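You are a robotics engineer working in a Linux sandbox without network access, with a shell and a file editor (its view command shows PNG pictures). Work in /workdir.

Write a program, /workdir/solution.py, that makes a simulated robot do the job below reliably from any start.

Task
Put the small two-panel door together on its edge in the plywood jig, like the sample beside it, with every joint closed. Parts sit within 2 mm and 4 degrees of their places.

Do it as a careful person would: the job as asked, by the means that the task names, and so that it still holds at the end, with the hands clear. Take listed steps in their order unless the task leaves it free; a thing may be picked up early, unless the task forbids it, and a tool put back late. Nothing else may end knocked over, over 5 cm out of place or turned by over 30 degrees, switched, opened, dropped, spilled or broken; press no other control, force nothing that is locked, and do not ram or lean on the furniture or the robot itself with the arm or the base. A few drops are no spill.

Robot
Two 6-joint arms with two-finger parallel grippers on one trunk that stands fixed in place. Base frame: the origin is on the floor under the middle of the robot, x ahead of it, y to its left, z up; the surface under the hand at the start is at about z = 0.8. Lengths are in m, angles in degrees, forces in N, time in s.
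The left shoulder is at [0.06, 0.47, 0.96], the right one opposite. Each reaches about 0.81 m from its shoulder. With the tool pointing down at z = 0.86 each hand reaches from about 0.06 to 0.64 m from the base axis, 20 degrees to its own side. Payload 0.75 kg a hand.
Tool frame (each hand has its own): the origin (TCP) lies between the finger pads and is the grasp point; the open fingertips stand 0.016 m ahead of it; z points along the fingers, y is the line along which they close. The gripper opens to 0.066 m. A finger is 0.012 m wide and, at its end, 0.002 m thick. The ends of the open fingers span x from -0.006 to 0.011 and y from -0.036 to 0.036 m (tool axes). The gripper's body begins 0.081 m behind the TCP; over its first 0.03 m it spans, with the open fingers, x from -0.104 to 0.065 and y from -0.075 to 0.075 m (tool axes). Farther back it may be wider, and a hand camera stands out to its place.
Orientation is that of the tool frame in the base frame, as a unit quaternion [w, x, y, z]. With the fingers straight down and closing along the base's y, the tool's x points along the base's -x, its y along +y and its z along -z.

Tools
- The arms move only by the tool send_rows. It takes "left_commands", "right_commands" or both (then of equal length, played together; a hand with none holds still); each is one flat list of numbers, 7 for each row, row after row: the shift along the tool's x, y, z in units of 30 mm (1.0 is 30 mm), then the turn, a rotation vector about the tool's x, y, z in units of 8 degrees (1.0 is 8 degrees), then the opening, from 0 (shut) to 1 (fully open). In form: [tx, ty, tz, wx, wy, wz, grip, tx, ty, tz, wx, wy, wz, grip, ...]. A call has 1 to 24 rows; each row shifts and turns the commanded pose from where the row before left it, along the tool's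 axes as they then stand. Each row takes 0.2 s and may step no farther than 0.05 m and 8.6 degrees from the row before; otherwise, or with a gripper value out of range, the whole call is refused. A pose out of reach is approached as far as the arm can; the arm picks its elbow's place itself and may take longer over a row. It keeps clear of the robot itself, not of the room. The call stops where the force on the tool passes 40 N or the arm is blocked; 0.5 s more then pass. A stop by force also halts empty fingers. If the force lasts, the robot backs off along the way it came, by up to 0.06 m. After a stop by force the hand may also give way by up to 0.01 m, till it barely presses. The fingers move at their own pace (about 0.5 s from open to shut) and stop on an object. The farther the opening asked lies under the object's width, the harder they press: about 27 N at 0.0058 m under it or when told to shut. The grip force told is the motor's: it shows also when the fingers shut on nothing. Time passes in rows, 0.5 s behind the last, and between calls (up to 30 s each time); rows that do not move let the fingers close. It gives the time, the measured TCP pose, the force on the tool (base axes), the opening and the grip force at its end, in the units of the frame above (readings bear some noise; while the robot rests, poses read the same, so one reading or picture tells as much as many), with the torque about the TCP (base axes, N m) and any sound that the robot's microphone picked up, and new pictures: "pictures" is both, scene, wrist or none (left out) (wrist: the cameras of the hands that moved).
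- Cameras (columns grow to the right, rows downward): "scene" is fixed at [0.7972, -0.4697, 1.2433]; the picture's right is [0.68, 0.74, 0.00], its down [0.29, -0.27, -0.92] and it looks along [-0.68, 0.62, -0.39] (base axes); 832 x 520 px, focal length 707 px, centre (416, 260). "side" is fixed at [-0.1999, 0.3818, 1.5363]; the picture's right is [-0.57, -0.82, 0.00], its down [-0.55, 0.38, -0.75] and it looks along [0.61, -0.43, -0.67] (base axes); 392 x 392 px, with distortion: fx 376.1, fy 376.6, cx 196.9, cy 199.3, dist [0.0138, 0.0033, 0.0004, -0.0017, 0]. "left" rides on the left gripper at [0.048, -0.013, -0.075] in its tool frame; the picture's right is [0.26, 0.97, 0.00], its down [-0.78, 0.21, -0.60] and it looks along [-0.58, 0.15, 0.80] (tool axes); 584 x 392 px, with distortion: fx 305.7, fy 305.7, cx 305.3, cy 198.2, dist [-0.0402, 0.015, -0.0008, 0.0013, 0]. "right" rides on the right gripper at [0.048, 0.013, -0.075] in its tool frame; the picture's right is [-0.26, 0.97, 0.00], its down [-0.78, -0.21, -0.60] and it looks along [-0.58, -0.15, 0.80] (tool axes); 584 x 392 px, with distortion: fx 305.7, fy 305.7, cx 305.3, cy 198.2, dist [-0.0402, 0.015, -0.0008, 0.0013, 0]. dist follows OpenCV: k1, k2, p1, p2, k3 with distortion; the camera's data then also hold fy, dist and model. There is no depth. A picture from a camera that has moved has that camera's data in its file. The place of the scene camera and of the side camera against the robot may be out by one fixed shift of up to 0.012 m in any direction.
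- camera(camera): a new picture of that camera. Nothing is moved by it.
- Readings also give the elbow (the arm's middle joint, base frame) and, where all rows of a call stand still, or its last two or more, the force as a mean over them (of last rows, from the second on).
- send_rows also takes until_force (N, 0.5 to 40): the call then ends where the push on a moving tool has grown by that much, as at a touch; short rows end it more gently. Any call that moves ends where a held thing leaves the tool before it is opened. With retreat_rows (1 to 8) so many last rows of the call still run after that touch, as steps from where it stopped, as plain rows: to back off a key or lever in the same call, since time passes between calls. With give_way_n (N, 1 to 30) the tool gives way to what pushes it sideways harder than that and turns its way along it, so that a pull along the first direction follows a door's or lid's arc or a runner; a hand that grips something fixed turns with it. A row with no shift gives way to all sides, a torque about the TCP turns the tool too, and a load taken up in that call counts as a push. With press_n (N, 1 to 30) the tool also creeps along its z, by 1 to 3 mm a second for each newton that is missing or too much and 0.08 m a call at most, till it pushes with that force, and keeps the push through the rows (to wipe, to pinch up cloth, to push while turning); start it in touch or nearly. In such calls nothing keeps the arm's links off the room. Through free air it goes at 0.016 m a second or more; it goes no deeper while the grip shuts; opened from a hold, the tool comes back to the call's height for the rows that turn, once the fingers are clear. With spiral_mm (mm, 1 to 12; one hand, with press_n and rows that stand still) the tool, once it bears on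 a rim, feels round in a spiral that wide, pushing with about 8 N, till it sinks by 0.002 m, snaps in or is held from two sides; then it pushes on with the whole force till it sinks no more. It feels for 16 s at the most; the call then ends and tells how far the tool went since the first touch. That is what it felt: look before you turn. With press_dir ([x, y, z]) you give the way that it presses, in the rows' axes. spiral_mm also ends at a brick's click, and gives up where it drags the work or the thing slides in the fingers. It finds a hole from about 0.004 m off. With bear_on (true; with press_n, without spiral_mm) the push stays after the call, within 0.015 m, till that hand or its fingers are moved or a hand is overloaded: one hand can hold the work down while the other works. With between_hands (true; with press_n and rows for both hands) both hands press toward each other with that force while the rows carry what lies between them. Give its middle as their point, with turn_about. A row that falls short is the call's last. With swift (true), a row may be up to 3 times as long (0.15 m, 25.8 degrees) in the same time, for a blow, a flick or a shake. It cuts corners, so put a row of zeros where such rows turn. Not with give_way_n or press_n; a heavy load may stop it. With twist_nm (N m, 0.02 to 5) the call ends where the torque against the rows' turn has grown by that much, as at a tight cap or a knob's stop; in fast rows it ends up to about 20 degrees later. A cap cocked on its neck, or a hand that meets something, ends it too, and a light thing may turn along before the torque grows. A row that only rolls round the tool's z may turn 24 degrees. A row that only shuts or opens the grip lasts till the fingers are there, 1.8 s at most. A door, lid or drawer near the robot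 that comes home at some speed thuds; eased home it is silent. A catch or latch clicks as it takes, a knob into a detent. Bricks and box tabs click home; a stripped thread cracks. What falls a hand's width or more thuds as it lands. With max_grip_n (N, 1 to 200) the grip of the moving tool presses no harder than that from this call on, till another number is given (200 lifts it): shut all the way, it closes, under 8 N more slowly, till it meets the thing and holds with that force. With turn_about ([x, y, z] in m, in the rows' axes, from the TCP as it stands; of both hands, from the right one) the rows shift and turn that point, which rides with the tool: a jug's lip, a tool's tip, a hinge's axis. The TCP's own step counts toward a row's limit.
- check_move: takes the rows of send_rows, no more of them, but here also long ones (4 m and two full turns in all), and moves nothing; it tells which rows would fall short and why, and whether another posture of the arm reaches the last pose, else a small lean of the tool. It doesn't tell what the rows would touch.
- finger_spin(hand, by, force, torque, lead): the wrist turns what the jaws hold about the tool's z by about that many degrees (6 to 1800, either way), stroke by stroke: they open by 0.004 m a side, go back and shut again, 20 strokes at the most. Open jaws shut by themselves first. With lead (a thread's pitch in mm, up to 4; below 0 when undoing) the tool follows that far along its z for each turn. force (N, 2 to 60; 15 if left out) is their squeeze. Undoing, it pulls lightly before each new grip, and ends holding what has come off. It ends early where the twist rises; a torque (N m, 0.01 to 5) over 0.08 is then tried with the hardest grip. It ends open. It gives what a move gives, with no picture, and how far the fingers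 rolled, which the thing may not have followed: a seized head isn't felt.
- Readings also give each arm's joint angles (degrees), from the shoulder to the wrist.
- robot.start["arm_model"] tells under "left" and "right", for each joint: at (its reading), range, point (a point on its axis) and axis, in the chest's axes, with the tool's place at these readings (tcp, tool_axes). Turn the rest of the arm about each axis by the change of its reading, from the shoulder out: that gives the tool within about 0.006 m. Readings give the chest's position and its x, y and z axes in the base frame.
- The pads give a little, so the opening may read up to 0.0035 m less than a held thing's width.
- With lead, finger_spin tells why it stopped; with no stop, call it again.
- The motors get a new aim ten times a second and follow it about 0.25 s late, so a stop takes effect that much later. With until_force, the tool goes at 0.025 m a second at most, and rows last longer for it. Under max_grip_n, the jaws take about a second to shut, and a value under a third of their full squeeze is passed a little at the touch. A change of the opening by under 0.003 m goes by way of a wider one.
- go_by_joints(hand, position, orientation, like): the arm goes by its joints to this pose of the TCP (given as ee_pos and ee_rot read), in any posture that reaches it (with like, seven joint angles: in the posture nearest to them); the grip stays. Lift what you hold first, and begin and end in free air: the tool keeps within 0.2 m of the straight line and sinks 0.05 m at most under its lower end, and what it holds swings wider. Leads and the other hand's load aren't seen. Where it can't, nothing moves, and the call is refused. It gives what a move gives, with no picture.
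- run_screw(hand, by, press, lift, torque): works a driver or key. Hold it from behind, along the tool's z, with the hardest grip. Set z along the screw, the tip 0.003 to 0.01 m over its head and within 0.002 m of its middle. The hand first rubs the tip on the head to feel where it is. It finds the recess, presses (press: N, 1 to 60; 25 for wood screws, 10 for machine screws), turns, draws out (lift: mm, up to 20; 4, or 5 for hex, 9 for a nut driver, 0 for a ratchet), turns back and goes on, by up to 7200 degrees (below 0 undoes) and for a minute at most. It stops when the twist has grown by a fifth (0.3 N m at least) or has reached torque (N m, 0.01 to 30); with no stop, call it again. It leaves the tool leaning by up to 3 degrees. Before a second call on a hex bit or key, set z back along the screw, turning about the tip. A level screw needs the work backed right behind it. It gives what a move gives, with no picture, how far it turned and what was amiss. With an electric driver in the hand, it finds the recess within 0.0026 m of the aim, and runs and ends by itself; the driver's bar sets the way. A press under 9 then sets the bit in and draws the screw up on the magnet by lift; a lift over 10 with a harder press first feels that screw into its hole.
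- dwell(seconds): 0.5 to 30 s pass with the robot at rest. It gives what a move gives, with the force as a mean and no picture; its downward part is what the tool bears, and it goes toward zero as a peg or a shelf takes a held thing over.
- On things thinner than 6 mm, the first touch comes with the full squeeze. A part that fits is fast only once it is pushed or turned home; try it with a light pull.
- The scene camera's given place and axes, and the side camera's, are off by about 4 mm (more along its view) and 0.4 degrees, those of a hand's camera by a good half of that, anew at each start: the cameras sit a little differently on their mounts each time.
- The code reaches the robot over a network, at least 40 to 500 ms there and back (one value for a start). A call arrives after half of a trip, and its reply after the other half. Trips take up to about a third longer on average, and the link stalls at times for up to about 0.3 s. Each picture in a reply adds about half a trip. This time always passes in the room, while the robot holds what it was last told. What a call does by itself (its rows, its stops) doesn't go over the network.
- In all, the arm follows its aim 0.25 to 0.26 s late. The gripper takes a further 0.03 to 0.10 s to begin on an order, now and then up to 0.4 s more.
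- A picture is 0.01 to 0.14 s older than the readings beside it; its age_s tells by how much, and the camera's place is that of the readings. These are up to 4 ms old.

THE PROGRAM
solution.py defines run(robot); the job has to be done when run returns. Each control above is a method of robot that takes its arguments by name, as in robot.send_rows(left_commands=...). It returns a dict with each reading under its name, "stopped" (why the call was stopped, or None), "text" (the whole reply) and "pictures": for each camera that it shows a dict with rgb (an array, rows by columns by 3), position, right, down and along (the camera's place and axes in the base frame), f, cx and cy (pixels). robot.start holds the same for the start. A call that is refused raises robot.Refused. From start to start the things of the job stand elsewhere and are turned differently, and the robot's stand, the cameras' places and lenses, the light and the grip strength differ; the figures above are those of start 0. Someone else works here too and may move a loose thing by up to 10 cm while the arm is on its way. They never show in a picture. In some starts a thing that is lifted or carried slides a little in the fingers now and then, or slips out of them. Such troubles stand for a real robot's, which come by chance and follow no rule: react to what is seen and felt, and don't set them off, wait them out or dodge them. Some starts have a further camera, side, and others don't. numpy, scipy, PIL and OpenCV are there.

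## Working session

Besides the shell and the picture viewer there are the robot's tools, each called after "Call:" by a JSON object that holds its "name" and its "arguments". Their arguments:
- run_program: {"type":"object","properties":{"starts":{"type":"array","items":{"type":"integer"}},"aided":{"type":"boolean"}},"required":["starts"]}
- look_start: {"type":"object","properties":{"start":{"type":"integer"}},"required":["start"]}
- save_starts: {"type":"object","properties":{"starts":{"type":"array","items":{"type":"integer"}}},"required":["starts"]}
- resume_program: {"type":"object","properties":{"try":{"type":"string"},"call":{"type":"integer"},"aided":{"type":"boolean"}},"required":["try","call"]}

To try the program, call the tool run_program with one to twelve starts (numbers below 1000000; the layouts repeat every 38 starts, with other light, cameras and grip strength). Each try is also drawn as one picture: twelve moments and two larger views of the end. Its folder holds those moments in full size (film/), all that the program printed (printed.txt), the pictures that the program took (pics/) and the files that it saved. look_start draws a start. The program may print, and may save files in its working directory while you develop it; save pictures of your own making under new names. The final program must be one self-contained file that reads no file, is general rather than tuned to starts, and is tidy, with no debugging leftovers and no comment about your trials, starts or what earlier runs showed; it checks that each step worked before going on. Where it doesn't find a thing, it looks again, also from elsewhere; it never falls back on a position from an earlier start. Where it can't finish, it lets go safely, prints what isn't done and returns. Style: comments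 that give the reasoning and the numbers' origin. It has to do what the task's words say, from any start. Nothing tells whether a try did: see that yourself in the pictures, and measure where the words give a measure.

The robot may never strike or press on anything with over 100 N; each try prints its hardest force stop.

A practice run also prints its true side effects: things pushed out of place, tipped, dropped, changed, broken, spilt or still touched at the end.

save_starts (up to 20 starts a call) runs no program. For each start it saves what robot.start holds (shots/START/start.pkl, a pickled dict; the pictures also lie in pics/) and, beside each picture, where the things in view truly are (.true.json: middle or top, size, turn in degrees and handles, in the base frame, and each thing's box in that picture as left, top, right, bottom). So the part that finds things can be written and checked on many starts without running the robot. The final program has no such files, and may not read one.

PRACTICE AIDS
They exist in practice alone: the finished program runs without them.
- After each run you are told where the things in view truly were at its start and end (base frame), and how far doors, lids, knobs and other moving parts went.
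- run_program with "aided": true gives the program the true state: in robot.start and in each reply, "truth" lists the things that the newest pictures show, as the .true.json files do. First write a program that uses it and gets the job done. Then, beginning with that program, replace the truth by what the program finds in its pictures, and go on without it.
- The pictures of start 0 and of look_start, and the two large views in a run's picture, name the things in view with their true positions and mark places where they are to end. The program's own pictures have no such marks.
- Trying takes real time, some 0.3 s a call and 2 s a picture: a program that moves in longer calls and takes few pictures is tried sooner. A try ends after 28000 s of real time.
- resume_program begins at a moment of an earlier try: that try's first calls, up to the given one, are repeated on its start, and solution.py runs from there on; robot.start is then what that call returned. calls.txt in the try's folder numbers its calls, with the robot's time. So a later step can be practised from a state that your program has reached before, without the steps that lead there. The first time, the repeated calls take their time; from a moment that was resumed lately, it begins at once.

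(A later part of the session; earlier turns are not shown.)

```bash
cd /workdir && cat src/p3_belief.py
```

```text
# --------------------------------------------------------------------------------------
# What is known: one Kalman filter over the poses of arms, cameras and things
# --------------------------------------------------------------------------------------

class Belief:
    """Frames, and the joint covariance P of their errors (six entries each)."""

    def __init__(self):
        self.frames, self.P = [], np.zeros((0, 0))

    def correct(self, x):
        for frame, step in zip(self.frames, x.reshape(-1, 6)):
            frame.correct(step)

    def save(self):
        return self.P.copy(), [dict(vars(frame)) for frame in self.frames]

    def restore(self, saved):
        self.P = saved[0].copy()
        for frame, state in zip(self.frames, saved[1]):
            vars(frame).update(state)


class Frame:
    """An uncertain pose, given in its parent's axes."""

    def __init__(self, belief, local, sigma, parent=None):
        self.belief, self.span = belief, slice(len(belief.P), len(belief.P) + 6)
        belief.frames.append(self)
        belief.P = np.pad(belief.P, (0, 6))
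        self.put(local, sigma, parent)

    @property
    def T(self):
        return self.local if self.parent is None else self.parent.T @ self.local

    def put(self, local, sigma, parent=None):
        self.local, self.parent = local, parent
        self.fade(0, sigma)

    def fade(self, keep, sigma):
        """Keeps that share of the frame's error, and adds new ones (six sizes, or a mode a row)."""
        P, modes = self.belief.P, np.diag(sigma) if np.ndim(sigma) == 1 else sigma
        P[self.span] *= keep
        P[:, self.span] *= keep
        P[self.span, self.span] += modes.T @ modes

    def correct(self, step):
        self.local = nudge(self.local, step)

    def own_jacobian(self):
        return np.eye(6)

    def jacobian(self, at):
        """How the belief's entries shift the point `at`, riding with this frame, and turn it."""
        J = np.zeros((6, len(self.belief.P))) if self.parent is None else self.parent.jacobian(at)
        axes = np.eye(3) if self.parent is None else self.parent.T[:3, :3]
        carry = np.r_[lever(at - self.T[:3, 3]), np.eye(6)[3:]]
        J[:, self.span] = carry @ np.kron(np.eye(2), axes) @ self.own_jacobian()
        return J

    def attach(self, parent):
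        """From now on the frame rides with `parent`, or with None it stays where it is."""
        T, P = self.T, self.belief.P
        J, origin = self.jacobian(T[:3, 3]), np.eye(4)
        if parent is not None:
            J, origin = J - parent.jacobian(T[:3, 3]), parent.T
        change = np.eye(len(P))
        change[self.span] = np.kron(np.eye(2), origin[:3, :3].T) @ J
        self.belief.P = change @ P @ change.T
        self.local, self.parent = inverse(origin) @ T, parent


class Joints(Frame):
    """The tool's pose at the joint readings q; its six errors are the joints' zero offsets."""

    offsets = q = np.zeros(6)

    def correct(self, step):
        self.offsets = self.offsets + step
        self.local = forward(self.q + self.offsets)

    def own_jacobian(self):
        return jacobian(self.q + self.offsets)


class Thing(Frame):
    """A fixture or a part. A `snug` part stands in a slot.

    By the odds of its `grooves` a part is taken to be of a `kind`. That is also the `shape`
    that is fitted to pictures once it is certain; until then its `blank` is.
    """

    def __init__(self, belief, name, shape, T, sigma):
        super().__init__(belief, T, sigma)
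        self.name, self.shape, self.kind, self.blank = name, shape, shape, shape
        self.snug, self.grooves = False, np.zeros(2)

    @property
    def solid(self):
        return self.shape.boxes, self.T


# --------------------------------------------------------------------------------------
# Pictures, and the fit of known shapes to their edges
# --------------------------------------------------------------------------------------

BINS = 12


def camera_pose(picture):
    u, _, v = np.linalg.svd(np.array([picture[k] for k in ("right", "down", "along")], float).T)
    return pose(u @ v, picture["position"])


class View:
    """One picture with its edges, its wood colours and where the robot hides the view."""

    def __init__(self, picture, camera, robot_solids):
        self.camera, self.robot_solids = camera, robot_solids
        self.focal = np.array([picture["f"], picture.get("fy", picture["f"])])
        self.centre = np.array([picture["cx"], picture["cy"]]) - 0.5
        self.dist = np.array(picture.get("dist", np.zeros(5)), float)
        rgb = cv2.GaussianBlur(np.float32(picture["rgb"]), (0, 0), 0.7)
        self.size = np.array(rgb.shape[1::-1])
        self.image = rgb @ np.float32([[1 / 3, 1, -0.5], [1 / 3, 0, 1], [1 / 3, -1, -0.5]])

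        # Warmth is log(red / blue) over that of the pale bench: about 0.45 on plywood and
        # 0.6 to 1.3 on maple, whatever the brightness. The casts differ by up to 0.15.
        self.light = rgb.max(-1)
        warmth = np.log((rgb[..., 0] + 2) / (rgb[..., 2] + 2))
        pale = (self.light > 100) & (warmth < 0.25)
        tint, self.bench_light = [np.median(v[pale]) if pale.sum() > 2000 else usual
                                  for v, usual in ((warmth, 0.07), (self.light, 170))]
        self.warmth = warmth - tint

        # The robot is black; so is its table, hence only black within its outline counts.
        black = np.uint8((self.light < 100) & (self.light - rgb.min(-1) < 8 + 0.25 * self.light))
        black = cv2.dilate(cv2.morphologyEx(black, cv2.MORPH_OPEN, np.ones((3, 3))), np.ones((9, 9)))
        grid = np.stack(np.meshgrid(*[np.arange(4, n + 4, 8) for n in self.size]), -1)
        outline = cast(self.T[:3, 3], self.rays(grid), robot_solids)[1] >= 0
        outline = cv2.dilate(np.uint8(outline.reshape(grid.shape[:2])), np.ones((5, 5)))
        self.hidden = black * np.kron(outline, np.ones((8, 8)))[:len(rgb), :self.size[0]] > 0
        self.hidden = np.pad(self.hidden[4:-4, 4:-4], 4, constant_values=True)

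    @property
    def T(self):
        return self.camera.T

    def to_edge(self):
        """For each of BINS directions, how many eighths of a pixel off such an edge runs."""
        level = cv2.GaussianBlur(self.image[..., 0], (0, 0), 1.5)[..., None] + 25
        gx, gy = (cv2.Sobel(self.image, cv2.CV_32F, *k, scale=250) / level for k in ((1, 0), (0, 1)))
        a, b, c = (gx * gx).sum(-1), (gy * gy).sum(-1), (gx * gy).sum(-1)
        angle, size = np.arctan2(2 * c, a - b) / 2, np.sqrt((a + b) / 2 + np.hypot((a - b) / 2, c))
        edges = cv2.Canny(np.int16(size * np.cos(angle)), np.int16(size * np.sin(angle)), 50, 100,
                          L2gradient=True) * ~self.hidden > 0
        return np.stack([cv2.convertScaleAbs(np.minimum(32, cv2.distanceTransform(
            np.uint8(~edges | (np.cos(2 * (angle - k * np.pi / BINS)) < np.cos(30 * DEG))),
            cv2.DIST_L2, 3)), alpha=8) for k in range(BINS)])

    def colour_odds(self, wood):
        """For each pixel, the log odds that it shows this wood. Maple is warmer than plywood."""
        if wood == "maple":
            odds = (self.warmth - 0.62) * 8
        else:
            odds = np.minimum((self.warmth - 0.2) * 8, (0.6 * self.bench_light - self.light) / 15)
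        return cv2.dilate(np.clip(odds, -2, 0.5), np.ones((3, 3)))

    def nearness(self, u, bins, blur):
        """Whether the places u can be seen, and from 0 to 1 how near to such edges they are."""
        seen, index = self.pixel(u)
        return seen, np.exp(-0.5 * (np.arange(256) / (8 * blur)) ** 2)[self.to_edge[(bins, *index)]]

    def project(self, X):
        T = self.T
        local = T[:3, :3].T @ X.reshape(-1, 3).T - (T[:3, 3] @ T[:3, :3])[:, None]
        x, y = np.clip(local[:2] / np.maximum(local[2], MM), -1.6, 1.6)
        (k1, k2, p1, p2), r = self.dist[:4], x * x + y * y
        scale = 1 + (k1 + k2 * r) * r + 2 * p2 * x + 2 * p1 * y
        return np.stack([(x * scale + p2 * r) * self.focal[0] + self.centre[0],
                         (y * scale + p1 * r) * self.focal[1] + self.centre[1]], -1).reshape(X.shape[:-1] + (2,))

    def slope(self, X):
        """How the pixels of the points X change with them (2 x 3 each)."""
        steps = self.project(X[..., None, :] + np.eye(4, 3) * 1e-6)
        return np.swapaxes(steps[..., :3, :] - steps[..., 3:, :], -1, -2) / 1e-6

    def rays(self, pixels):
        x = cv2.undistortPoints(((pixels - self.centre) / self.focal).reshape(-1, 1, 2),
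                                np.eye(3), self.dist)[:, 0]
        return np.c_[x, np.ones(len(x))] @ self.T[:3, :3].T

    def pixel(self, u):
        """Whether the places u can be seen, and their index into the picture."""
        index = tuple(np.clip(u[..., k] + 0.5, 0, self.size[k] - 1).astype(int) for k in (1, 0))
        return ~self.hidden[index], index

    def sees(self, X, solids):
        """Which of the points X are in the picture and hidden by neither solids nor robot."""
        eye = self.T[:3, 3]
        return self.pixel(self.project(X))[0] & ((X - eye) @ self.T[:3, 2] > 0.03) & in_sight(eye, X, solids)

    def outline(self, shape, T, solids, pitch, whole=False):
        """Points about `pitch` pixels apart on the shape's edges that no solid hides.

        Gives their numbers, places, pixels and the edges' normals in the picture.
        """
        camera, R = self.T, T[:3, :3]
        eye, X = camera[:3, 3], apply(T, shape.points)
        facing = unit((eye - X) @ R)
        k = np.flatnonzero((np.maximum((shape.face_a * facing).sum(1), (shape.face_b * facing).sum(1)) > 0.02)
                           & ((X - eye) @ camera[:3, 2] > 0.03))
        u = self.project(X[k])
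        along = self.project(X[k] + shape.along[k] @ R.T * MM) - u
        scale = np.linalg.norm(along, axis=1) + 1e-9
        keep = (shape.rank[k] % np.maximum(1, np.round(pitch / (1.5 * scale))) == 0) \
            & (shape.to_corner[k] / MM * scale > 2) & (whole | ((u > -30) & (u < self.size + 30)).all(1))
        k, u, along = k[keep], u[keep], along[keep]
        proud = X[k] + (shape.face_a + shape.face_b)[k] @ R.T * (shape.ease + 0.2 * MM)
        keep = cast(eye, proud - eye, solids)[0] > 1
        return k[keep], X[k[keep]], u[keep], unit(along[keep])[:, ::-1] * [1, -1]

    def edges_near(self, u, normal, window):
        """Along each normal, the offset of the likeliest edge and its contrast."""
        s = np.arange(-window - 2, window + 2.1, 0.5)
        line = u[:, None] + s[:, None] * normal[:, None]
        profile = sum(cv2.remap(self.image, np.float32(line + (normal[:, ::-1] * [a, -a])[:, None]),
                                None, cv2.INTER_LINEAR, borderMode=cv2.BORDER_REPLICATE)
                      for a in (-1.2, 0, 1.2)) / 3
        change = np.linalg.norm(profile[:, 3:] - profile[:, :-3], axis=-1) / 1.5
        a, b, c, s = change[:, :-2], change[:, 1:-1], change[:, 2:], s[1:-4] + 0.75
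        contrast = b / ((profile[:, 4:-1, 0] + profile[:, 1:-4, 0]) / 2 + 25)
        contrast *= (b >= a) & (b > c) & (contrast > 0.025)
        best = np.arange(len(u)), (np.minimum(contrast, 0.12) * np.exp(-0.85 * (s / window) ** 2)).argmax(1)
        return s[best[1]] + 0.25 * ((a - c) / np.minimum(a - 2 * b + c, -1e-6))[best], contrast[best]


def direction_bin(normal):
    return np.round(np.arctan2(normal[..., 1], normal[..., 0]) / np.pi * BINS).astype(int) % BINS


def against(view, thing):
    """How the belief's entries move the thing against the view's camera (6 x entries)."""
    at = thing.T[:3, 3]
    return thing.jacobian(at) - view.camera.jacobian(at)


def search(frame, pairs, solids, rng):
    """Tries poses all over the frame's uncertainty; gives the correction that fits best.

    A cross-entropy search on the distance to like-running edges. It is left out where
    the outlines are known to a pixel or so, which `fit` takes in by itself.
    """
    P = frame.belief.P
    G = frame.jacobian(frame.T[:3, 3])
    modes = np.linalg.solve(np.linalg.cholesky(G @ P @ G.T + 1e-12 * np.eye(6)), G @ P).T
    groups = []
    for view, thing in pairs:
        k, X, u, normal = view.outline(thing.shape, thing.T, solids, 5)
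        # A long edge counts little more than a short one, which alone fixes the way along it.
        edge = thing.shape.edge[k]
        keep = rng.random(len(k)) < 1.3 / np.sqrt(np.bincount(edge)[edge])
        X, u, normal = X[keep], u[keep], normal[keep]
        J = view.slope(X) @ lever(X - thing.T[:3, 3]) @ (against(view, thing) @ modes)
        groups.append((view, u, direction_bin(normal), J))
    shifts = np.concatenate([np.linalg.norm(group[3], axis=(1, 2)) for group in groups])
    if len(shifts) < 15 or np.percentile(shifts, 80) < 1.5:
        return np.zeros(len(P))
    every = len(shifts) // 400 + 1
    tries = rng.normal(size=(1500, 6))
    for blur in np.geomspace(np.clip(np.median(shifts) / 2, 2, 6), 1.2, 9):
        score = -0.5 * (tries ** 2).sum(1)
        for view, u, bins, J in groups:
            seen, near = view.nearness(u[::every] + np.tensordot(tries, J[::every], (1, 2)), bins[::every], blur)
            score += np.where(seen, near, 0.35).sum(1)
        best = tries[np.argsort(-score)[:40]]
        scatter = rng.multivariate_normal(np.zeros(6), 0.4 * np.cov(best.T) + 1e-5 * np.eye(6), 480)
        tries = np.r_[best, np.tile(best, (12, 1)) + scatter]
    return modes @ best[0]


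def measure(view, thing, solids, window):
    """Edge offsets in pixels, their weights, and how they change with the thing's step."""
    k, X, u, normal = view.outline(thing.shape, thing.T, solids, 5)
    edge, apart = thing.shape.edge[k], u[:, None] - u
    # Two edges that nearly coincide in the picture blur into one, and tell nothing.
    twin = (np.abs((apart * normal[:, None]).sum(-1)) < 3) & ((apart ** 2).sum(-1) < 30) \
        & (np.abs(normal @ normal.T) > 0.9) & (edge[:, None] != edge)
    keep, eye = view.pixel(u)[0], view.T[:3, 3]
    if keep.any() and thing.shape.wood == "walnut":
        # Inner edges of dark wood are too faint to blur its outline, and too round from nearby.
        outer = np.any([cast(eye, view.rays(u + beside), [thing.solid])[1] < 0 for beside in (normal, -normal)], 0)
        twin &= outer | ~outer[:, None]
        keep &= np.linalg.norm(X - eye, axis=1) > np.where(outer, 0.07, 0.12)
    keep &= ~twin.any(1)
    if not keep.any():
        return None
    X, normal, edge = X[keep], normal[keep], edge[keep]
    offset, contrast = view.edges_near(u[keep], normal, window)
    # A point is good to 0.3 px, but those of one edge share another 0.2 px; edges that lie
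    # on the bench are smeared by their shadow.
    length = np.bincount(edge)[edge]
    weight = np.minimum(contrast / 0.08, 1) / (0.09 + 0.04 * length)
    weight[X[:, 2] < BENCH + 2 * MM] *= 0.1
    slope = (normal[:, None] @ view.slope(X) @ lever(X - thing.T[:3, 3]))[:, 0]
    return offset, weight, slope, length ** -0.5


def fit(belief, pairs, solids, start):
    """Updates the belief from the edges of (view, thing) pairs, beginning at `start`.

    An iterated filter step with robust weights. `solids` gives the present occluders.
    Returns the share of edge points that were found, and how many there were to find.
    """
    x, P = start, belief.P
    belief.correct(x)
    for window in (4, 3, 2):
        occluders = solids()
        seen = [(view, thing, *edges) for view, thing in pairs
                if (edges := measure(view, thing, occluders, window))]
        if not seen:
            belief.correct(-x)
            return 0.0, 0
        G = np.concatenate([against(view, thing) for view, thing, *_ in seen])
        # The shapes are not exact, so no picture tells more than this.
        S = G @ P @ G.T + np.diag(np.tile(spread(0.1, 0.05), len(seen)) ** 2)
        y = now = (G @ x).reshape(-1, 6)
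        for cut in np.linspace(window, window / 2, 5):
            A, b = np.zeros_like(S), np.zeros(len(S))
            for n, (_, _, offset, weight, g, _) in enumerate(seen):
                miss = offset - g @ (y[n] - now[n])
                gw = g.T * weight * np.maximum(1 - (miss / cut) ** 2, 0) ** 2
                block = slice(6 * n, 6 * n + 6)
                A[block, block], b[block] = gw @ g, gw @ (offset + g @ now[n])
            gain = np.linalg.inv(np.eye(len(S)) + A @ S)
            y = (S @ gain @ b).reshape(-1, 6)
        x, before = P @ G.T @ gain @ b, x
        belief.correct(x - before)
    P = P - P @ G.T @ gain @ A @ G @ P
    belief.P = (P + P.T) / 2
    # An edge is found within 0.9 px, or from nearby within the 0.45 mm that its rounding blurs.
    found = np.concatenate([(weight > 0) & (np.abs(offset - g @ (y[n] - now[n]))
                                            < np.maximum(0.9, np.linalg.norm(g[:, :3], axis=1) * 0.45 * MM))
                            for n, (_, _, offset, weight, g, _) in enumerate(seen)])
    return np.average(found, weights=np.concatenate([entry[-1] for entry in seen])), len(found)
```

```bash
cd /workdir && cat src/p4_arm.py src/p5_cell.py
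```

```text
# --------------------------------------------------------------------------------------
# One arm: where it truly is, and how to get it to a pose in spite of its friction
# --------------------------------------------------------------------------------------

# Fitted to how far the readings trail their commands: each joint's sag in degrees per metre
# of lever of upper arm, forearm and hand, and its friction with no load on it.
SAG = np.array([[0, 0, 0], [2.8, 1.7, 0.7], [0, 1.1, 0.3], [0, 0, 1.2], [0, 0, 1.1], [0, 0, 0]]) * DEG
FRICTION = np.array([0.22, 0.26, 0.21, 0.17, 0.15, 0.16]) * DEG


def sag(q):
    elbow, wrist, tool, axes = links(q)
    return (np.cross(SAG @ [elbow, wrist - elbow, tool[:3, 3] - wrist], -EZ) * axes).sum(1)


def rows_between(a, b):
    """Joint angles from a to b in rows of at most 48 mm and 8.4 degrees."""
    step = (step_to(forward(a), forward(b)) / spread(48, 8.4)).reshape(2, 3)
    if np.linalg.norm(step, axis=1).max() < 1:
        return [b]
    return rows_between(a, (a + b) / 2) + rows_between((a + b) / 2, b)


class Arm:
    """The readings miss the true pose by offsets of the base, the joints and the camera's mount.

    The filter learns those from the pictures. What then remains (about 0.25 mm and 0.07
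    degrees) is the `tool` frame's own error, which is drawn anew as the arm moves on.
    """

    def __init__(self, robot, belief, side):
        self.robot, self.side, start = robot, side, robot.start
        self.signs = np.array([1, 1, 1, 1, 1, 1] if side == "right" else [-1, 1, 1, -1, 1, -1])
        self.nominal = pose(p=np.add(start["chest position"], start["arm_model"][side]["point"][1]))
        self.base = Frame(belief, self.nominal, np.r_[10 * MM, 6 * MM, 6 * MM, np.full(3, 0.6 * DEG)])
        self.joints = Joints(belief, np.eye(4), np.array([1, 1, 1, 2.5, 2.5, 2]) * DEG, self.base)
        self.tool = Frame(belief, np.eye(4), spread(0, 0), self.joints)
        self.read(start)
        mount = inverse(self.nominal @ forward(self.q)) @ camera_pose(start["pictures"][side])
        self.camera = Frame(belief, mount, spread(4, 0.3), self.tool)
        self.opening = self.opened = self.width = OPEN
        self.load = self.mate = None
        # The commanded pose's error, each joint's bias, and factors on its sag and friction.
        self.trim = np.zeros(24)
        self.doubt = np.diag(np.r_[np.zeros(6), np.full(6, 0.1 * DEG), np.full(12, 0.25)] ** 2)
        self.guess_aim(spread(3, 0.4))

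    @property
    def q(self):
        return self.joints.q

    @property
    def T(self):
        return self.tool.T

    def read(self, reply):
        """The joint readings come in steps of 0.1 degrees; the pose reading refines them."""
        q = np.delete(reply[self.side + "_joint angles"], 2) * self.signs * DEG
        turn = Rotation.from_quat(np.roll(reply[self.side + "_ee_rot"], -1)).as_matrix()
        miss = step_to(self.nominal @ forward(q), pose(turn, reply[self.side + "_ee_pos"]))
        J = jacobian(q)
        q = q + J.T @ np.linalg.solve(J @ J.T + np.diag(spread(0.12, 0.08) / (0.035 * DEG)) ** 2, miss)
        self.gap = reply[self.side + "_finger_gap"]
        if (q != self.q).any():
            keep = 0.85 * np.exp(-np.abs(q - self.q).max() / (30 * DEG))
            self.tool.fade(keep, spread(0.25, 0.07) * np.sqrt(1 - keep ** 2))
            self.tool.local = nudge(np.eye(4), keep * step_to(np.eye(4), self.tool.local))
            self.joints.q = q
            self.joints.correct(0)

    def pose_at(self, q):
        return self.base.T @ forward(q + self.joints.offsets)

    def reading_for(self, T):
        """The joint readings at which the tool truly is at T."""
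        return joints_for(inverse(self.base.T) @ T @ inverse(self.tool.local)) - self.joints.offsets

    def solids(self, q=None):
        """The gripper, and the upper arm and forearm as square bars."""
        q = self.q if q is None else q
        solids = [(gripper_boxes(self.gap), self.pose_at(q))]
        elbow, wrist, _, axes = links(q + self.joints.offsets)
        for a, b in ((0 * elbow, elbow), (elbow, wrist)):
            along, r = unit(b - a), LINK_RADIUS
            bar = np.array([[[-r, -r, -r], [np.linalg.norm(b - a) + r, r, r]]])
            solids.append((bar, self.base.T @ pose(np.c_[along, axes[1], np.cross(along, axes[1])], a)))
        return solids

    def points(self):
        """The outline of the gripper and of what it holds, in tool axes."""
        if self.load is None:
            return gripper_points(min(self.opened, self.opening))
        return np.r_[gripper_points(self.gap), apply(self.load.local, self.load.shape.skin)]

    def clearance(self, Q, points, obstacles):
        """For joint readings Q: how far the forearm and these points of the tool keep off."""
        elbow, wrist, tool, _ = links(Q + self.joints.offsets)
        limb = elbow[..., None, :] + np.linspace(0, 1, 8)[:, None] * (wrist - elbow)[..., None, :]
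        return np.minimum(distance(apply(self.base.T @ tool, points), obstacles).min(-1),
                          distance(apply(self.base.T, limb), obstacles, 0.1).min(-1) - LINK_RADIUS)

    def guess_aim(self, sigma):
        """Rows start from the commanded pose, which no reading gives; so it is learnt too."""
        self.aim, self.anchor = self.q - 0.7 * sag(self.q), forward(self.q)[:3, 3]
        self.trim[:6] = self.doubt[:6] = self.doubt[:, :6] = 0
        self.doubt[:6, :6] = np.diag(sigma ** 2)

    def command(self, q, way=0):
        """The command that brings the joints to q going that way, and how `trim` enters it."""
        load = sag(q)
        drag = way * (FRICTION + 0.55 * np.abs(load))
        rigid = np.linalg.solve(jacobian(q), np.r_[lever(forward(q)[:3, 3] - self.anchor), np.eye(6)[3:]])
        terms = np.c_[rigid, np.eye(6), np.diag(load), np.diag(drag)]
        return q - load + drag + terms @ self.trim, terms

    def send(self, aims, pictures=None):
        """Commands these joint angles. Fingers that are to open wider do so only at the end."""
        path = np.array([row for a, b in zip([self.aim, *aims], aims) for row in rows_between(a, b)])
        openings = np.full(len(path), min(self.opened, self.opening), float)
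        openings[-3:] = self.opening
        for k in np.array_split(np.arange(len(path)), (len(path) + 23) // 24):
            T = forward(np.array([self.aim, *path[k]]))
            steps = inverse(T[:-1]) @ T[1:]
            rows = np.c_[steps[:, :3, 3] / (30 * MM),
                         Rotation.from_matrix(steps[:, :3, :3]).as_rotvec() / (8 * DEG),
                         np.clip(openings[k] / OPEN, 0, 1)]
            options = {"pictures": pictures} if pictures and k[-1] == len(path) - 1 else {}
            try:
                reply = self.robot.send_rows(**{self.side + "_commands": rows.ravel().tolist()}, **options)
            except self.robot.Refused as refusal:
                raise Setback(f"a move of the {self.side} arm was refused ({refusal})") from refusal
            self.read(reply)
            self.mate.read(reply)
            self.aim, self.opened = path[k[-1]], openings[k[-1]]
            if reply["stopped"] or "out of reach" in reply["text"]:
                self.guess_aim(spread(8, 1.5))
                raise Setback(f"the {self.side} arm was stopped ({reply['stopped'] or 'out of reach'})")
        return reply

    def set_fingers(self, opening):
        """Works the fingers, with the arm's command eased to where the arm is."""
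        self.opening = opening
        for _ in range(3):
            self.send([self.command(self.q)[0]] * 3)
            if opening == 0 or abs(self.gap - opening) < 3 * MM:
                return
        raise Setback(f"the fingers of the {self.side} hand are hindered")

    def follow(self, path, pace=30 * MM, free=True, pictures=None):
        """Takes the joints along a path of readings, each command as far ahead as they trail.

        In free air, what the joints miss at the end goes into `trim`. The commands then
        end in the middle of the friction, where the arm stays put instead of creeping.
        """
        path = np.array([self.q, *path])
        fine = np.concatenate([path[:1]] + [np.linspace(a, b, 21)[1:] for a, b in zip(path, path[1:])])
        T = forward(fine)
        steps = [np.linalg.norm(np.diff(T[:, :3, 3], axis=0), axis=1) / pace,
                 np.linalg.norm(np.diff(T[:, :3, :3], axis=0), axis=(1, 2)) / (2 ** 0.5 * 8 * DEG),
                 np.abs(np.diff(fine, axis=0)).max(1) / (10 * DEG)]
        length = np.r_[0, np.cumsum(np.max(steps, 0) + 1e-9)]
        # Rows grow from and shrink to nothing over three rows, so that nothing overshoots.
        count = int(length[-1] + min(2.9, 1 + 2 * length[-1]))
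        sizes = np.minimum(3, np.minimum(np.arange(count) + 1, count - np.arange(count)))
        marks = np.cumsum(sizes) / sizes.sum() * length[-1]
        aims, last, way = [], path[0], np.zeros(6)
        for q in np.transpose([np.interp(marks, length, joint) for joint in fine.T]):
            # A joint that breaks free slips by 0.15 degrees or more, so less isn't asked for.
            going = np.abs(q - last) > 0.1 * DEG
            way, last = np.where(going, np.sign(q - last), way), np.where(going, q, last)
            aim, terms = self.command(q, way)
            aims.append(aim)
        if not free:
            return self.send(aims + [aim], pictures)
        reply = self.send(aims + [aim, aim, self.command(q)[0]], pictures)
        moved_far = np.abs(q - path[0]) > 0.5 * DEG
        self.doubt[6:12, 6:12] += np.diag((0.04 * DEG * moved_far) ** 2)
        noise = np.diag(np.where(moved_far, 0.15 * DEG, np.where(way, 0.3 * DEG, 1)) ** 2)
        gain = self.doubt @ terms.T @ np.linalg.inv(terms @ self.doubt @ terms.T + noise)
        self.trim = self.trim + gain @ np.clip(q - self.q, -2 * DEG, 2 * DEG)
        self.doubt = self.doubt - gain @ terms @ self.doubt
        return reply

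    def slide(self, *poses, pace=12 * MM, **options):
        """Goes through these poses along straight lines."""
        shares = np.linspace(0, 1, 7)[1:, None]
        Q = self.reading_for(np.concatenate([nudge(a, shares * step_to(a, b))
                                             for a, b in zip((self.T, *poses), poses)]))
        if leeway(Q).min() < -6 * DEG or np.abs(np.diff([self.q, *Q], axis=0)).max() > 25 * DEG:
            raise Setback(f"the {self.side} arm cannot go straight there")
        return self.follow(Q, pace, **options)


# --------------------------------------------------------------------------------------
# The work cell: looking at things and moving among them
# --------------------------------------------------------------------------------------

# In the base frame (mm): the bench top, and the robot's own table, pole and arm bases.
ROOM = np.array([box(3000, 3000, (700, 800)), box((-500, 168), 1500, (700, 834)),
                 box((-200, 0), 140, (700, 2000)),
                 box((-60, 165), (-570, -370), (700, 990)), box((-60, 165), (370, 570), (700, 990))])
# The bench's near edge runs along the jig, this far from its middle.
BENCH_EDGE = 0.2
PARKED = np.array([-10, -25, 95, 0, 100, 0]) * DEG


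class Cell:
    def __init__(self, robot):
        self.robot, self.belief, self.rng = robot, Belief(), np.random.default_rng(0)
        self.left, self.right = self.arms = [Arm(robot, self.belief, side) for side in ("left", "right")]
        self.left.mate, self.right.mate = self.right, self.left
        self.scene = Frame(self.belief, camera_pose(robot.start["pictures"]["scene"]), spread(8, 0.5))
        self.cameras = {"scene": self.scene, **{arm.side: arm.camera for arm in self.arms}}
        self.fixtures, self.parts, self.lost, self.furniture = [], [], [], [(ROOM, np.eye(4))]
        self.spare = itertools.cycle([Frame(self.belief, np.eye(4), spread(0, 0)) for _ in range(20)])

    def keep(self, camera):
        """A frame that stays where the camera is now."""
        frame = next(self.spare)
        frame.put(np.eye(4), spread(0, 0), camera)
        frame.attach(None)
        return frame

    def lose(self, part):
        self.parts.remove(part)
        self.lost.append(part)
        part.put(np.eye(4), spread(0, 0))
        part.shape = part.kind = part.blank
        part.snug, part.grooves = False, np.zeros(2)

    def solids(self, *left_out):
        """What may hide a part from view."""
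        things = [thing for thing in self.fixtures + self.parts if thing not in left_out]
        return [thing.solid for thing in things] + self.furniture[1:2]

    def obstacles(self, *left_out):
        things = [thing for thing in self.fixtures + self.parts if thing not in left_out]
        return self.furniture + [(thing.shape.bulk, thing.T) for thing in things]

    @contextlib.contextmanager
    def keeping_off(self, boxes):
        """Plans as if these boxes, given in the jig's axes, were in the way."""
        self.furniture.append((boxes, self.fixtures[0].T))
        try:
            yield
        finally:
            self.furniture.pop()

    @contextlib.contextmanager
    def without(self, gone):
        """Plans as if these parts were out of the way."""
        parts, self.parts = self.parts, [part for part in self.parts if part not in gone]
        try:
            yield
        finally:
            self.parts = parts

    def inland(self, X):
        """How far the points X are from the bench's near edge."""
        return BENCH_EDGE - apply(inverse(self.fixtures[0].T), X)[..., 1]

    def view(self, name, picture):
        robot = grown([solid for arm in self.arms for solid in arm.solids()], 3 * MM)
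        return View(picture, self.cameras[name], robot)

    def snapshot(self, name):
        return self.view(name, self.robot.camera(camera=name)["pictures"][name])

    def match(self, frame, pairs, least):
        """Fits the pairs, searching over the frame's pose. Keeps a fit that finds enough edges."""
        saved = self.belief.save()
        share, count = fit(self.belief, pairs, self.solids, search(frame, pairs, self.solids(), self.rng))
        if share < least or count < 20:
            self.belief.restore(saved)
        return share * (count >= 20)

    def track(self, part, views, modes, or_colour=False):
        """Finds a part again that may have moved by these modes, or by several times as much.

        With `or_colour`, a part whose edges are unclear is taken to be there if its colour is.
        """
        dark = part.shape.wood == "walnut"
        # A wider search has to do clearly better, the more so where it could hide faint edges
        # in a neighbour. A panel seen edge-on is no ground for one.
        lead = 0.12 if part.snug else 0.08 if dark else 0.03
        facing = max(abs(unit(view.T[:3, 3] - part.T[:3, 3]) @ part.T[:3, 1]) for view in views)
        saved, best, shares = self.belief.save(), None, []
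        for size in (1,) if dark and facing < 0.45 else (1, 3, 6):
            part.fade(1, modes * size)
            shares.append(self.match(part, [(view, part) for view in views], 0))
            if best is None or shares[-1] > best[0] + lead:
                best = shares[-1], self.belief.save()
            self.belief.restore(saved)
            if best[0] > min(1 - lead, 0.92 if dark else 0.85):
                break
        self.belief.restore(best[1])
        trace("track", part, shares, best[0] > part.shape.least, self.coloured(part, views))
        # Shade and glare take some of the colour; what stands in a slot has the benefit of that doubt.
        colour = 0.55 if part.snug else 0.85
        if best[0] > part.shape.least or (or_colour and best[0] > 0.55 and self.coloured(part, views) > colour):
            return True
        self.belief.restore(saved)
        if not or_colour:
            return False
        part.fade(1, modes)
        # Maple has clear edges; where under half of them show, the colour is another part's.
        return (dark or not 0 < shares[0] < 0.5) and self.coloured(part, views) > colour

    def coloured(self, part, views, unseen=1.0):
        """The share of the part's place that has its wood's colour; `unseen` if little is in sight."""
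        X = apply(part.T, part.shape.core)
        odds = np.concatenate([view.colour_odds(part.shape.wood)[view.pixel(view.project(X))[1]]
                               [view.sees(X, self.solids(part))] for view in views])
        return np.mean(odds > -0.7) if len(odds) > 8 else unseen

    def still_there(self, part, views):
        """Checks on a part that no hand holds. In a slot it can hardly do more than lean."""
        if not part.snug:
            return self.track(part, views, spread(1, 1))
        along = part.T[:3, 0] * 0.6 * DEG
        lean = np.r_[np.cross(along, (part.T[2, 3] - BENCH) * EZ), along]
        return self.track(part, views, np.r_[np.diag(spread(0.3, 0.2)), [lean]], or_colour=True)

    def views(self, reply, least=0.65):
        """The reply's pictures, with the hands' cameras placed by the fixtures in them."""
        views = [self.view(name, reply["pictures"][name]) for name in self.cameras if name in reply["pictures"]]
        for view in views:
            if view.camera is not self.scene:
                self.match(view.camera, [(view, thing) for thing in self.fixtures], least)
        return views

    def look(self, *arms, pictures="both"):
        """Pictures come with a row of standing still, and so with readings of the same moment."""
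        still = {arm.side + "_commands": [0] * 6 + [min(1, arm.opened / OPEN)] for arm in arms}
        reply = self.robot.send_rows(**still, pictures=pictures)
        for arm in self.arms:
            arm.read(reply)
        return self.views(reply)

    def route(self, arm, goal, margin):
        """A clear way to the joint readings `goal`, by random trees grown from both its ends."""
        obstacles = self.obstacles(arm.load) + arm.mate.solids()
        points, ends, rng = arm.points(), np.array([arm.q, goal]), self.rng
        at_ends = arm.clearance(ends, points, obstacles)

        def over_bench(Q):
            return self.inland((arm.pose_at(Q) @ arm.load.local)[:, :3, 3])

        def clear(a, b):
            Q = np.linspace(a, b, int(np.abs(b - a).sum() / (4 * DEG)) + 2)
            # Near its ends the way may be as tight as they are.
            growth = np.abs(Q[:, None] - ends).max(-1) * 0.1 * strict ** 2
            needed = np.minimum(margin * strict, (at_ends - MM + growth).min(1))
            if arm.load and over_bench(Q).min() < min(40 * MM, *over_bench(ends) - 5 * MM):
                return False
            return all((arm.clearance(Q[k], points, obstacles) > needed[k]).all()
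                       for k in (slice(2, None, 5), slice(None)))

        trees = [[[end]] for end in ends]
        for n, strict in enumerate(np.linspace(1, 0.4, 900)):
            tree, way = trees[n % 2], trees[n % 2][rng.integers(len(trees[n % 2]))]
            # Steps lead mostly up or back from the work: of the tool as it is, or of the joints.
            T, size = arm.pose_at(way[-1]), rng.random() * (n > 0)
            if rng.random() < 0.6:
                q = arm.reading_for(backed(moved(T, size * rng.normal((0, 0, 0.1), 0.04)), size * rng.uniform(0, 0.08)))
            else:
                q = way[-1] + size * rng.normal([0, -25, 5, 0, 5, 0], [12, 15, 20, 25, 20, 25]) * DEG
            if n and (leeway(q) < 0 or not clear(way[-1], q)):
                continue
            tree.append(way + [q] if n else way)
            other = min(trees[1 - n % 2], key=lambda way: np.abs(way[-1] - q).sum() * rng.uniform(1, 2))
            if clear(tree[-1][-1], other[-1]):
                path = (tree[-1] + other[::-1])[::1 - 2 * (n % 2)]
                for k in range(len(path) - 2, 0, -1):
                    if clear(path[k - 1], path[k + 1]):
                        del path[k]
                return path[1:]
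        return None

    def travel(self, arm, goal, margin=25 * MM, pictures=None):
        path = self.route(arm, goal, margin)
        if path is None:
            raise Setback(f"the {arm.side} arm has no clear way")
        return arm.follow(path, pictures=pictures)

    def park(self, arm):
        if np.abs(arm.q - PARKED * arm.signs).max() > 5 * DEG:
            arm.opening = 0 if arm.load else OPEN
            self.travel(arm, PARKED * arm.signs)

    def viewpoints(self, arm, target, near, far, margin):
        """Clear, reachable joint readings at which the hand's camera has the target in sight."""
        toward = unit(self.rng.normal(size=(8000, 3)))
        toward[:, 2] = -np.abs(toward[:, 2])
        right = unit(np.cross(toward, self.rng.normal(size=toward.shape)))
        # The fingers hide the lower half of the picture, so the target goes above its middle.
        R = np.stack([right, np.cross(toward, right), toward], -1) @ rot(-11 * DEG * EX)
        eye = target - toward * self.rng.uniform(near, far, (len(R), 1))
        Q = arm.reading_for(pose(R, eye) @ inverse(arm.camera.local))
        Q = Q[(leeway(Q) > 3 * DEG) & (np.abs(Q[:, 3]) < 100 * DEG)][:500]
        return Q[arm.clearance(Q, gripper_points(OPEN), self.obstacles() + arm.mate.solids()) > margin]
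```

```bash
cd /workdir && cat src/p6_survey.py src/p7_detect.py
```

```text
# --------------------------------------------------------------------------------------
# Finding the fixtures, and looking the bench over
# --------------------------------------------------------------------------------------

# The work station in the jig's axes (x along the jig, to the robot's left; y towards the
# robot). The racks and the sample are fixed to it; where it stands is found at every start.
STATION = [("jig", JIG, np.eye(4)),
           ("panel rack", PANEL_RACK, pose(p=(0.25, 0.09, 0))),
           ("rail rack", RAIL_RACK, pose(rot(90 * DEG * EZ), (-0.235, 0.045, 0))),
           ("sample", SAMPLE, pose(p=(0.3, -0.045, 0)))]
# Other work lies round it: a wrapped board, a slat, and drawers and frames behind them.
OTHER_WORK = np.array([box((-231, 415), (-600, -102), (0, 31)), box((-785, -245), (-200, -120), (0, 34)),
                       box(2000, (-600, -235), (0, 150))])
# No loose part stands higher than a rail on end.
LOOSE_ROOM = np.array([box((-700, 450), (-250, 400), (-300, 140))])


def find_station(cell, view):
    """Tries the station's outline all over the bench within the arms' reach."""
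    jig = cell.fixtures[0]
    best, steps = np.array([0.45, 0, 90 * DEG]), np.array([6 * MM, 6 * MM, 3 * DEG])
    for counts, blur in (((30, 45, 3), 5), ((4, 4, 4), 2)):
        jig.put(pose(rot(best[2] * EZ), (*best[:2], BENCH)), np.array([0.015, 0.015, 0, 0, 0, 1.5 * DEG]))
        edges = [(thing, apply(thing.local if thing.parent else np.eye(4), thing.shape.points),
                  *view.outline(thing.shape, thing.T, cell.solids(), 18, whole=True)) for thing in cell.fixtures]
        local = np.concatenate([points[k] for _, points, k, *_ in edges])
        bins = direction_bin(np.concatenate([entry[-1] for entry in edges]))
        grid = best + steps * np.array(list(itertools.product(*[range(-n, n + 1) for n in counts])))
        scores = []
        for tries in np.array_split(grid, len(grid) // 500):
            T = pose(rot(tries[:, 2:] * EZ), np.c_[tries[:, :2], np.full(len(tries), BENCH)])
            seen, near = view.nearness(view.project(apply(T, local)), bins, blur)
            scores.append(np.where(seen, near, 0.3).sum(1))
        best, steps = grid[np.concatenate(scores).argmax()], steps / 3
    jig.local = pose(rot(best[2] * EZ), (*best[:2], BENCH))
    return cell.match(view.camera, [(view, thing) for thing in cell.fixtures], 0.7) >= 0.7


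def set_up(cell):
    flat = np.array([MM, MM, 0.2 * MM, 0, 0, 0.3 * DEG])
    for name, shape, T in STATION:
        thing = Thing(cell.belief, name, shape, T, flat)
        thing.parent = cell.fixtures[0] if cell.fixtures else None
        cell.fixtures.append(thing)
    if not find_station(cell, cell.view("scene", cell.robot.start["pictures"]["scene"])):
        # The hands may hide it; they go up and back, which needs no map, and look for it too.
        for arm in cell.arms:
            arm.follow([PARKED * arm.signs])
        if not any(find_station(cell, cell.snapshot(name)) for name in cell.cameras):
            raise Setback("the jig is not to be seen")
    cell.furniture.append((OTHER_WORK, cell.fixtures[0].T))


def survey(cell, plan):
    """Takes a picture for each (arm, target) from a new direction, and one of the whole scene.

    Each picture keeps a frame of its own for its camera, which later fits go on refining.
    """
    for arm in cell.arms:
        cell.park(arm)
    views, earlier = [], {arm: [arm.q] for arm in cell.arms}
    with cell.keeping_off(LOOSE_ROOM):
        for arm, target in plan:
            cell.park(arm.mate)
            Q = cell.viewpoints(arm, target, 0.26, 0.36, 30 * MM)
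            if not len(Q):
                continue
            toward = unit(target - (arm.pose_at(Q) @ arm.camera.local)[:, :3, 3])
            others = unit(target - np.array([view.T[:3, 3] for view in views] + [cell.scene.T[:3, 3]]))
            # New directions tell shapes apart, and new postures the joints' offsets.
            worth = np.arccos((toward @ others.T).max(1)).clip(0, 0.6) - 0.5 * toward[:, 2] \
                + 0.25 * np.linalg.norm(Q[:, None] - earlier[arm], axis=-1).min(1).clip(0, 1.3) \
                - 0.08 * np.abs(Q - arm.q).max(1)
            view, = cell.views(cell.travel(arm, Q[worth.argmax()], pictures="wrist"), 0.55)
            earlier[arm].append(arm.q)
            view.camera = cell.keep(view.camera)
            views.append(view)
        cell.park(arm)
    return views + [cell.snapshot("scene")]


def targets(cell, left, right):
    """A survey's plan from places for each hand, in the jig's axes and in millimetres."""
    return [(arm, apply(cell.fixtures[0].T, np.array([place]) * MM)[0])
            for arm, places in zip(cell.arms, (left, right)) for place in places]


def whole_bench(cell):
    """All the places where parts usually lie, each hand from the jig on; then far-off known parts."""
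    plan = targets(cell, [(60, 20, 20), (130, 70, 20), (100, 0, 20), (0, 90, 20)],
                   [(-60, 40, 20), (-20, 80, 20), (-190, 70, 20), (-280, 80, 20), (-300, 40, 20)])
    far = [part.T[:3, 3] for part in cell.parts
           if min(np.linalg.norm(part.T[:3, 3] - target) for _, target in plan) > 0.15]
    return plan + [(cell.left if target[1] > 0 else cell.right, target) for target in far[:3]]


def outskirts(cell):
    """Where a part may have been moved or fallen to: all round the usual places."""
    return targets(cell, [(260, 150, 20), (80, 190, 20), (130, -70, 20), (-20, -70, 20)],
                   [(-130, -70, 20), (-120, 190, 20), (-330, 170, 20), (-420, 30, 20)])


def round_the_door(cell):
    return targets(cell, [(50, 0, 110)], [(-50, 0, 110)])


# --------------------------------------------------------------------------------------
# Finding loose parts in whatever pose they lie
# --------------------------------------------------------------------------------------

VOXEL = 4 * MM


class Evidence:
    """What a set of views says about the places that known things neither fill nor hide."""

    def __init__(self, cell, views, wood):
        self.views, solids = views, cell.solids()
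        self.depths = []
        for view in views:
            grid = np.stack(np.meshgrid(*[np.arange(1.5, n + 2, 4) for n in view.size]), -1)
            self.depths.append(cast(view.T[:3, 3], view.rays(grid), solids)[0].reshape(grid.shape[:2]))
        # The hull: voxels that have the wood's colour from every side.
        self.low = np.array([0.17, cell.fixtures[0].T[1, 3] - 0.56, BENCH - VOXEL / 2])
        self.hull = np.full((130, 240, 38), -4, np.float32)
        k = np.argwhere(self.hull[1:-1, 1:-1, 1:-1]) + 1
        odds = np.zeros(len(k))
        for n, view in enumerate(views):
            X = self.low + k * VOXEL
            seen, index = self.sight(n, X, view.project(X))
            odds += seen * view.colour_odds(wood)[index]
            k, odds = k[odds > -1.9 - 0.5 * n], odds[odds > -1.9 - 0.5 * n]
        free = distance(self.low + k * VOXEL, solids + cell.furniture[:1], VOXEL) > -MM
        self.hull[tuple(k[free].T)] = odds[free]

    def sight(self, n, X, u):
        view = self.views[n]
        seen, index = view.pixel(u)
        ahead = X @ view.T[:3, 2] - view.T[:3, 3] @ view.T[:3, 2]
        return seen & (ahead > 0.03) & (ahead < self.depths[n][index[0] // 4, index[1] // 4] + 3 * MM), index

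    def filled(self, shape, T):
        """How far the shape at the poses T lies within the hull: 0 for wholly, else below."""
        k = np.clip((apply(T, shape.core) - self.low) / VOXEL + 0.5, 0, np.subtract(self.hull.shape, 1)).astype(int)
        return np.clip(self.hull[k[..., 0], k[..., 1], k[..., 2]] - 0.8, -3, 0).mean(-1)

    def edges(self, shape, T, blur):
        """How much nearer to like-running edges than by chance the shape's outline lies."""
        points, along, faces = shape.frame
        X, score = apply(T, points), np.zeros(len(T))
        ahead = X + along @ np.swapaxes(T[:, :3, :3], 1, 2) * MM
        for n, view in enumerate(self.views):
            if not view.pixel(view.project(X[::20]))[0].any():
                continue
            eye = apply(inverse(T), view.T[None, :3, 3])
            facing = [eye[:, 0] @ face.T > (points * face).sum(1) for face in faces]
            u = view.project(X)
            near = view.nearness(u, direction_bin((view.project(ahead) - u)[..., ::-1] * [1, -1]), blur)[1]
            # Edges between two lit faces of the same wood are faint, so they count half.
            weight = (facing[0] ^ facing[1]) + 0.5 * (facing[0] & facing[1])
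            score += (self.sight(n, X, u)[0] * weight * (near - 0.3)).sum(1)
        return score / len(points)

    def candidates(self, shape, rng):
        """Random poses in the hull, improved by annealing; the best of each cluster."""
        k = np.argwhere(self.hull > 0.9)
        if not len(k):
            return []
        # Parts lie on a face, or lean; any other pose is reached from those.
        count = 30000
        faces = CUBE[rng.integers(len(CUBE), size=count)]
        lean = rng.uniform(0, 50 * DEG, (count, 1)) * (rng.random((count, 1)) < 0.5)
        T = pose(rot(rng.uniform(0, 2 * np.pi, (count, 1)) * EZ) @ rot(lean * EX) @ faces,
                 self.low + (k[rng.integers(len(k), size=count)] + rng.uniform(-0.5, 0.5, (count, 3))) * VOXEL)
        sunk = apply(T, shape.corners)[..., 2].min(1) - BENCH
        T[:, 2, 3] -= np.where(sunk < 12 * MM, sunk, 0)
        T = T[np.argsort(-self.filled(shape, T))[:1500]]

        def worth(T, blur):
            return self.edges(shape, T, blur) + 1.5 * self.filled(shape, T)

        turn = 1 / np.sqrt((shape.half ** 2).sum() - shape.half ** 2)
        for keep, size, blur in ((300, 5, 5), (150, 4, 4), (80, 3, 3), (40, 2, 2.2), (16, 1.2, 1.6)):
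            score = worth(T, blur)
            best = spaced(T, score, shape, keep, 2.5 * size * MM)
            T, score = T[best], score[best]
            for _ in range(5):
                # Steps along and about the part's own axes, a few of them at a time.
                steps = rng.normal(size=(400 // keep + 1, len(T), 6)) * np.r_[1, 1, 1, turn] * size * MM
                steps *= rng.random(steps.shape) < 0.45
                tries = np.r_[T[None], T @ nudge(np.eye(4), steps)]
                scores = np.r_[score, worth(tries[1:].reshape(-1, 4, 4), blur)].reshape(-1, len(T))
                T, score = tries[scores.argmax(0), np.arange(len(T))], scores.max(0)
        return T[spaced(T, score, shape, 8, 8 * MM)]


def spaced(T, score, shape, count, apart):
    """The best poses that differ by more than `apart`, and crowd no place with all of them."""
    axes = T[:, :3, :3] * np.sqrt(shape.half)
    marks = np.c_[T[:, :3, 3], (axes @ np.swapaxes(axes, 1, 2)).reshape(-1, 9)]
    score, chosen = score.copy(), []
    while len(chosen) < count and np.isfinite(score.max()):
        chosen.append(score.argmax())
        score[np.linalg.norm(marks - marks[chosen[-1]], axis=1) < apart] = -np.inf
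        score[np.linalg.norm(marks[:, :3] - marks[chosen[-1], :3], axis=1) < 40 * MM] -= 2 / count
    return chosen


def confirm(cell, part, views):
    """Fits a lost part where it has been put on trial, and keeps it there if the views bear that out.

    Wrong poses can borrow the edges of other things; they then lack the colour, lie in those
    things, or float. No loose part has its lowest corner higher than a stile in the jig.
    """
    saved = cell.belief.save()
    cell.parts.append(part)
    share = cell.match(part, [(view, part) for view in views], 0)
    colour = cell.coloured(part, views, unseen=0)
    lowest = apply(part.T, part.shape.corners)[:, 2].min() - BENCH
    trace("candidate", part.name, share, colour, part.T[:3, 3] * 1000, lowest * 1000, distance(apply(part.T, part.shape.core), cell.solids(part)).min() * 1000, part.snug)
    if share > part.shape.least - 0.1 * (colour > 0.95) and colour > 0.8 \
            and (part.snug or -4 * MM < lowest < 50 * MM) \
            and distance(apply(part.T, part.shape.core), cell.solids(part)).min() > -MM:
        cell.lost.remove(part)
    else:
        cell.belief.restore(saved)
        cell.parts.remove(part)
        part.snug = False


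def find_parts(cell, views):
    """Searches the views for the lost parts."""
    for shape in [STILE_BLANK, RAIL_BLANK, PANEL] * 3:
        if any(part.blank is shape for part in cell.lost):
            for T in Evidence(cell, views, shape.wood).candidates(shape, cell.rng):
                part = next((part for part in cell.lost if part.blank is shape), None)
                if part and distance(apply(T, shape.core), cell.solids()).min() > -3 * MM:
                    part.put(T, spread(2, 2))
                    confirm(cell, part, views)


def groove_marks(part, side):
    """Points along the middle of one of the part's two narrow sides, and along both its flanks."""
    across, along = (EZ, EX) if part.blank is STILE_BLANK else (EX, EZ)
    half = part.shape.bulk[0, 1]
    line = side * across * (half + 0.2 * MM) + np.linspace(-0.85, 0.85, 15)[:, None] * along * half
    return line + np.array([0, 6, -6])[:, None, None] * MM * EY


def weigh_grooves(cell, part, views):
    """Adds to the log odds of a groove in each of the part's two narrow sides.

    From a width of 3 px on, a groove shows under 0.9 times as bright as its flanks. In the
    shade of a narrow gap it doesn't, so a side that faces something tells little. It may be
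    as black as the robot; so whether it is in sight is told by its flanks' colour.
    """
    for (n, side), view in itertools.product(enumerate((1, -1)), views if part.blank is not PANEL else ()):
        X = apply(part.T, groove_marks(part, side))
        u = np.float32(view.project(X))
        light, warmth = (cv2.remap(image, u, None, cv2.INTER_LINEAR) for image in (view.light, view.warmth))
        seen = (warmth[1:] > 0.52).all(0) & in_sight(view.T[:3, 3], X, cell.solids() + view.robot_solids).all(0)
        if seen.sum() >= 4:
            width = np.abs((u[1] - u[2]) @ (unit(u[0, -1] - u[0, 0])[::-1] * [1, -1]))[seen].mean() / 2
            ratio = np.median((light[0] / (light[1:].min(0) + 1))[seen])
            before = X[0, seen] + unit(X[0].mean(0) - part.T[:3, 3]) * 10 * MM
            room = (distance(before, cell.obstacles(part)[1:]) > 5 * MM).mean()
            trace("groove", part, side, view.name, float(width), float(ratio), room, seen.sum())
            odds = np.clip((0.9 - ratio) * 25, -0.5 - 2 * room, 3) * np.clip(0.8 * (width - 2.5), 0, 2) * (ratio < 1.3)
            part.grooves[n] = np.clip(part.grooves[n] + odds, -8, 8)


def sort_parts(cell):
    """Gives stiles and rails their likeliest kinds, with the groove on their plus side.

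    Of the three rails one has two grooves, which may settle what the others are.
    """
    parts = [part for part in cell.parts + cell.lost if part.blank is not PANEL]
    crossness = np.array([np.exp(-np.logaddexp(*-part.grooves)) * (part.blank is RAIL_BLANK) for part in parts])
    for part, cross in zip(parts, crossness / crossness.sum()):
        if part in cell.lost:
            continue
        if part.grooves[1] > part.grooves[0]:
            part.local = part.local @ pose(rot(np.pi * (EX if part.blank is STILE_BLANK else EZ)))
            part.grooves = part.grooves[::-1]
        part.kind = STILE if part.blank is STILE_BLANK else \
            CROSS_RAIL if part is parts[crossness.argmax()] else END_RAIL
        chance = cross if part.kind is CROSS_RAIL else (1 - cross) / (1 + np.exp(-np.ptp(part.grooves)))
        part.shape = part.kind if chance > 0.99 else part.blank
```

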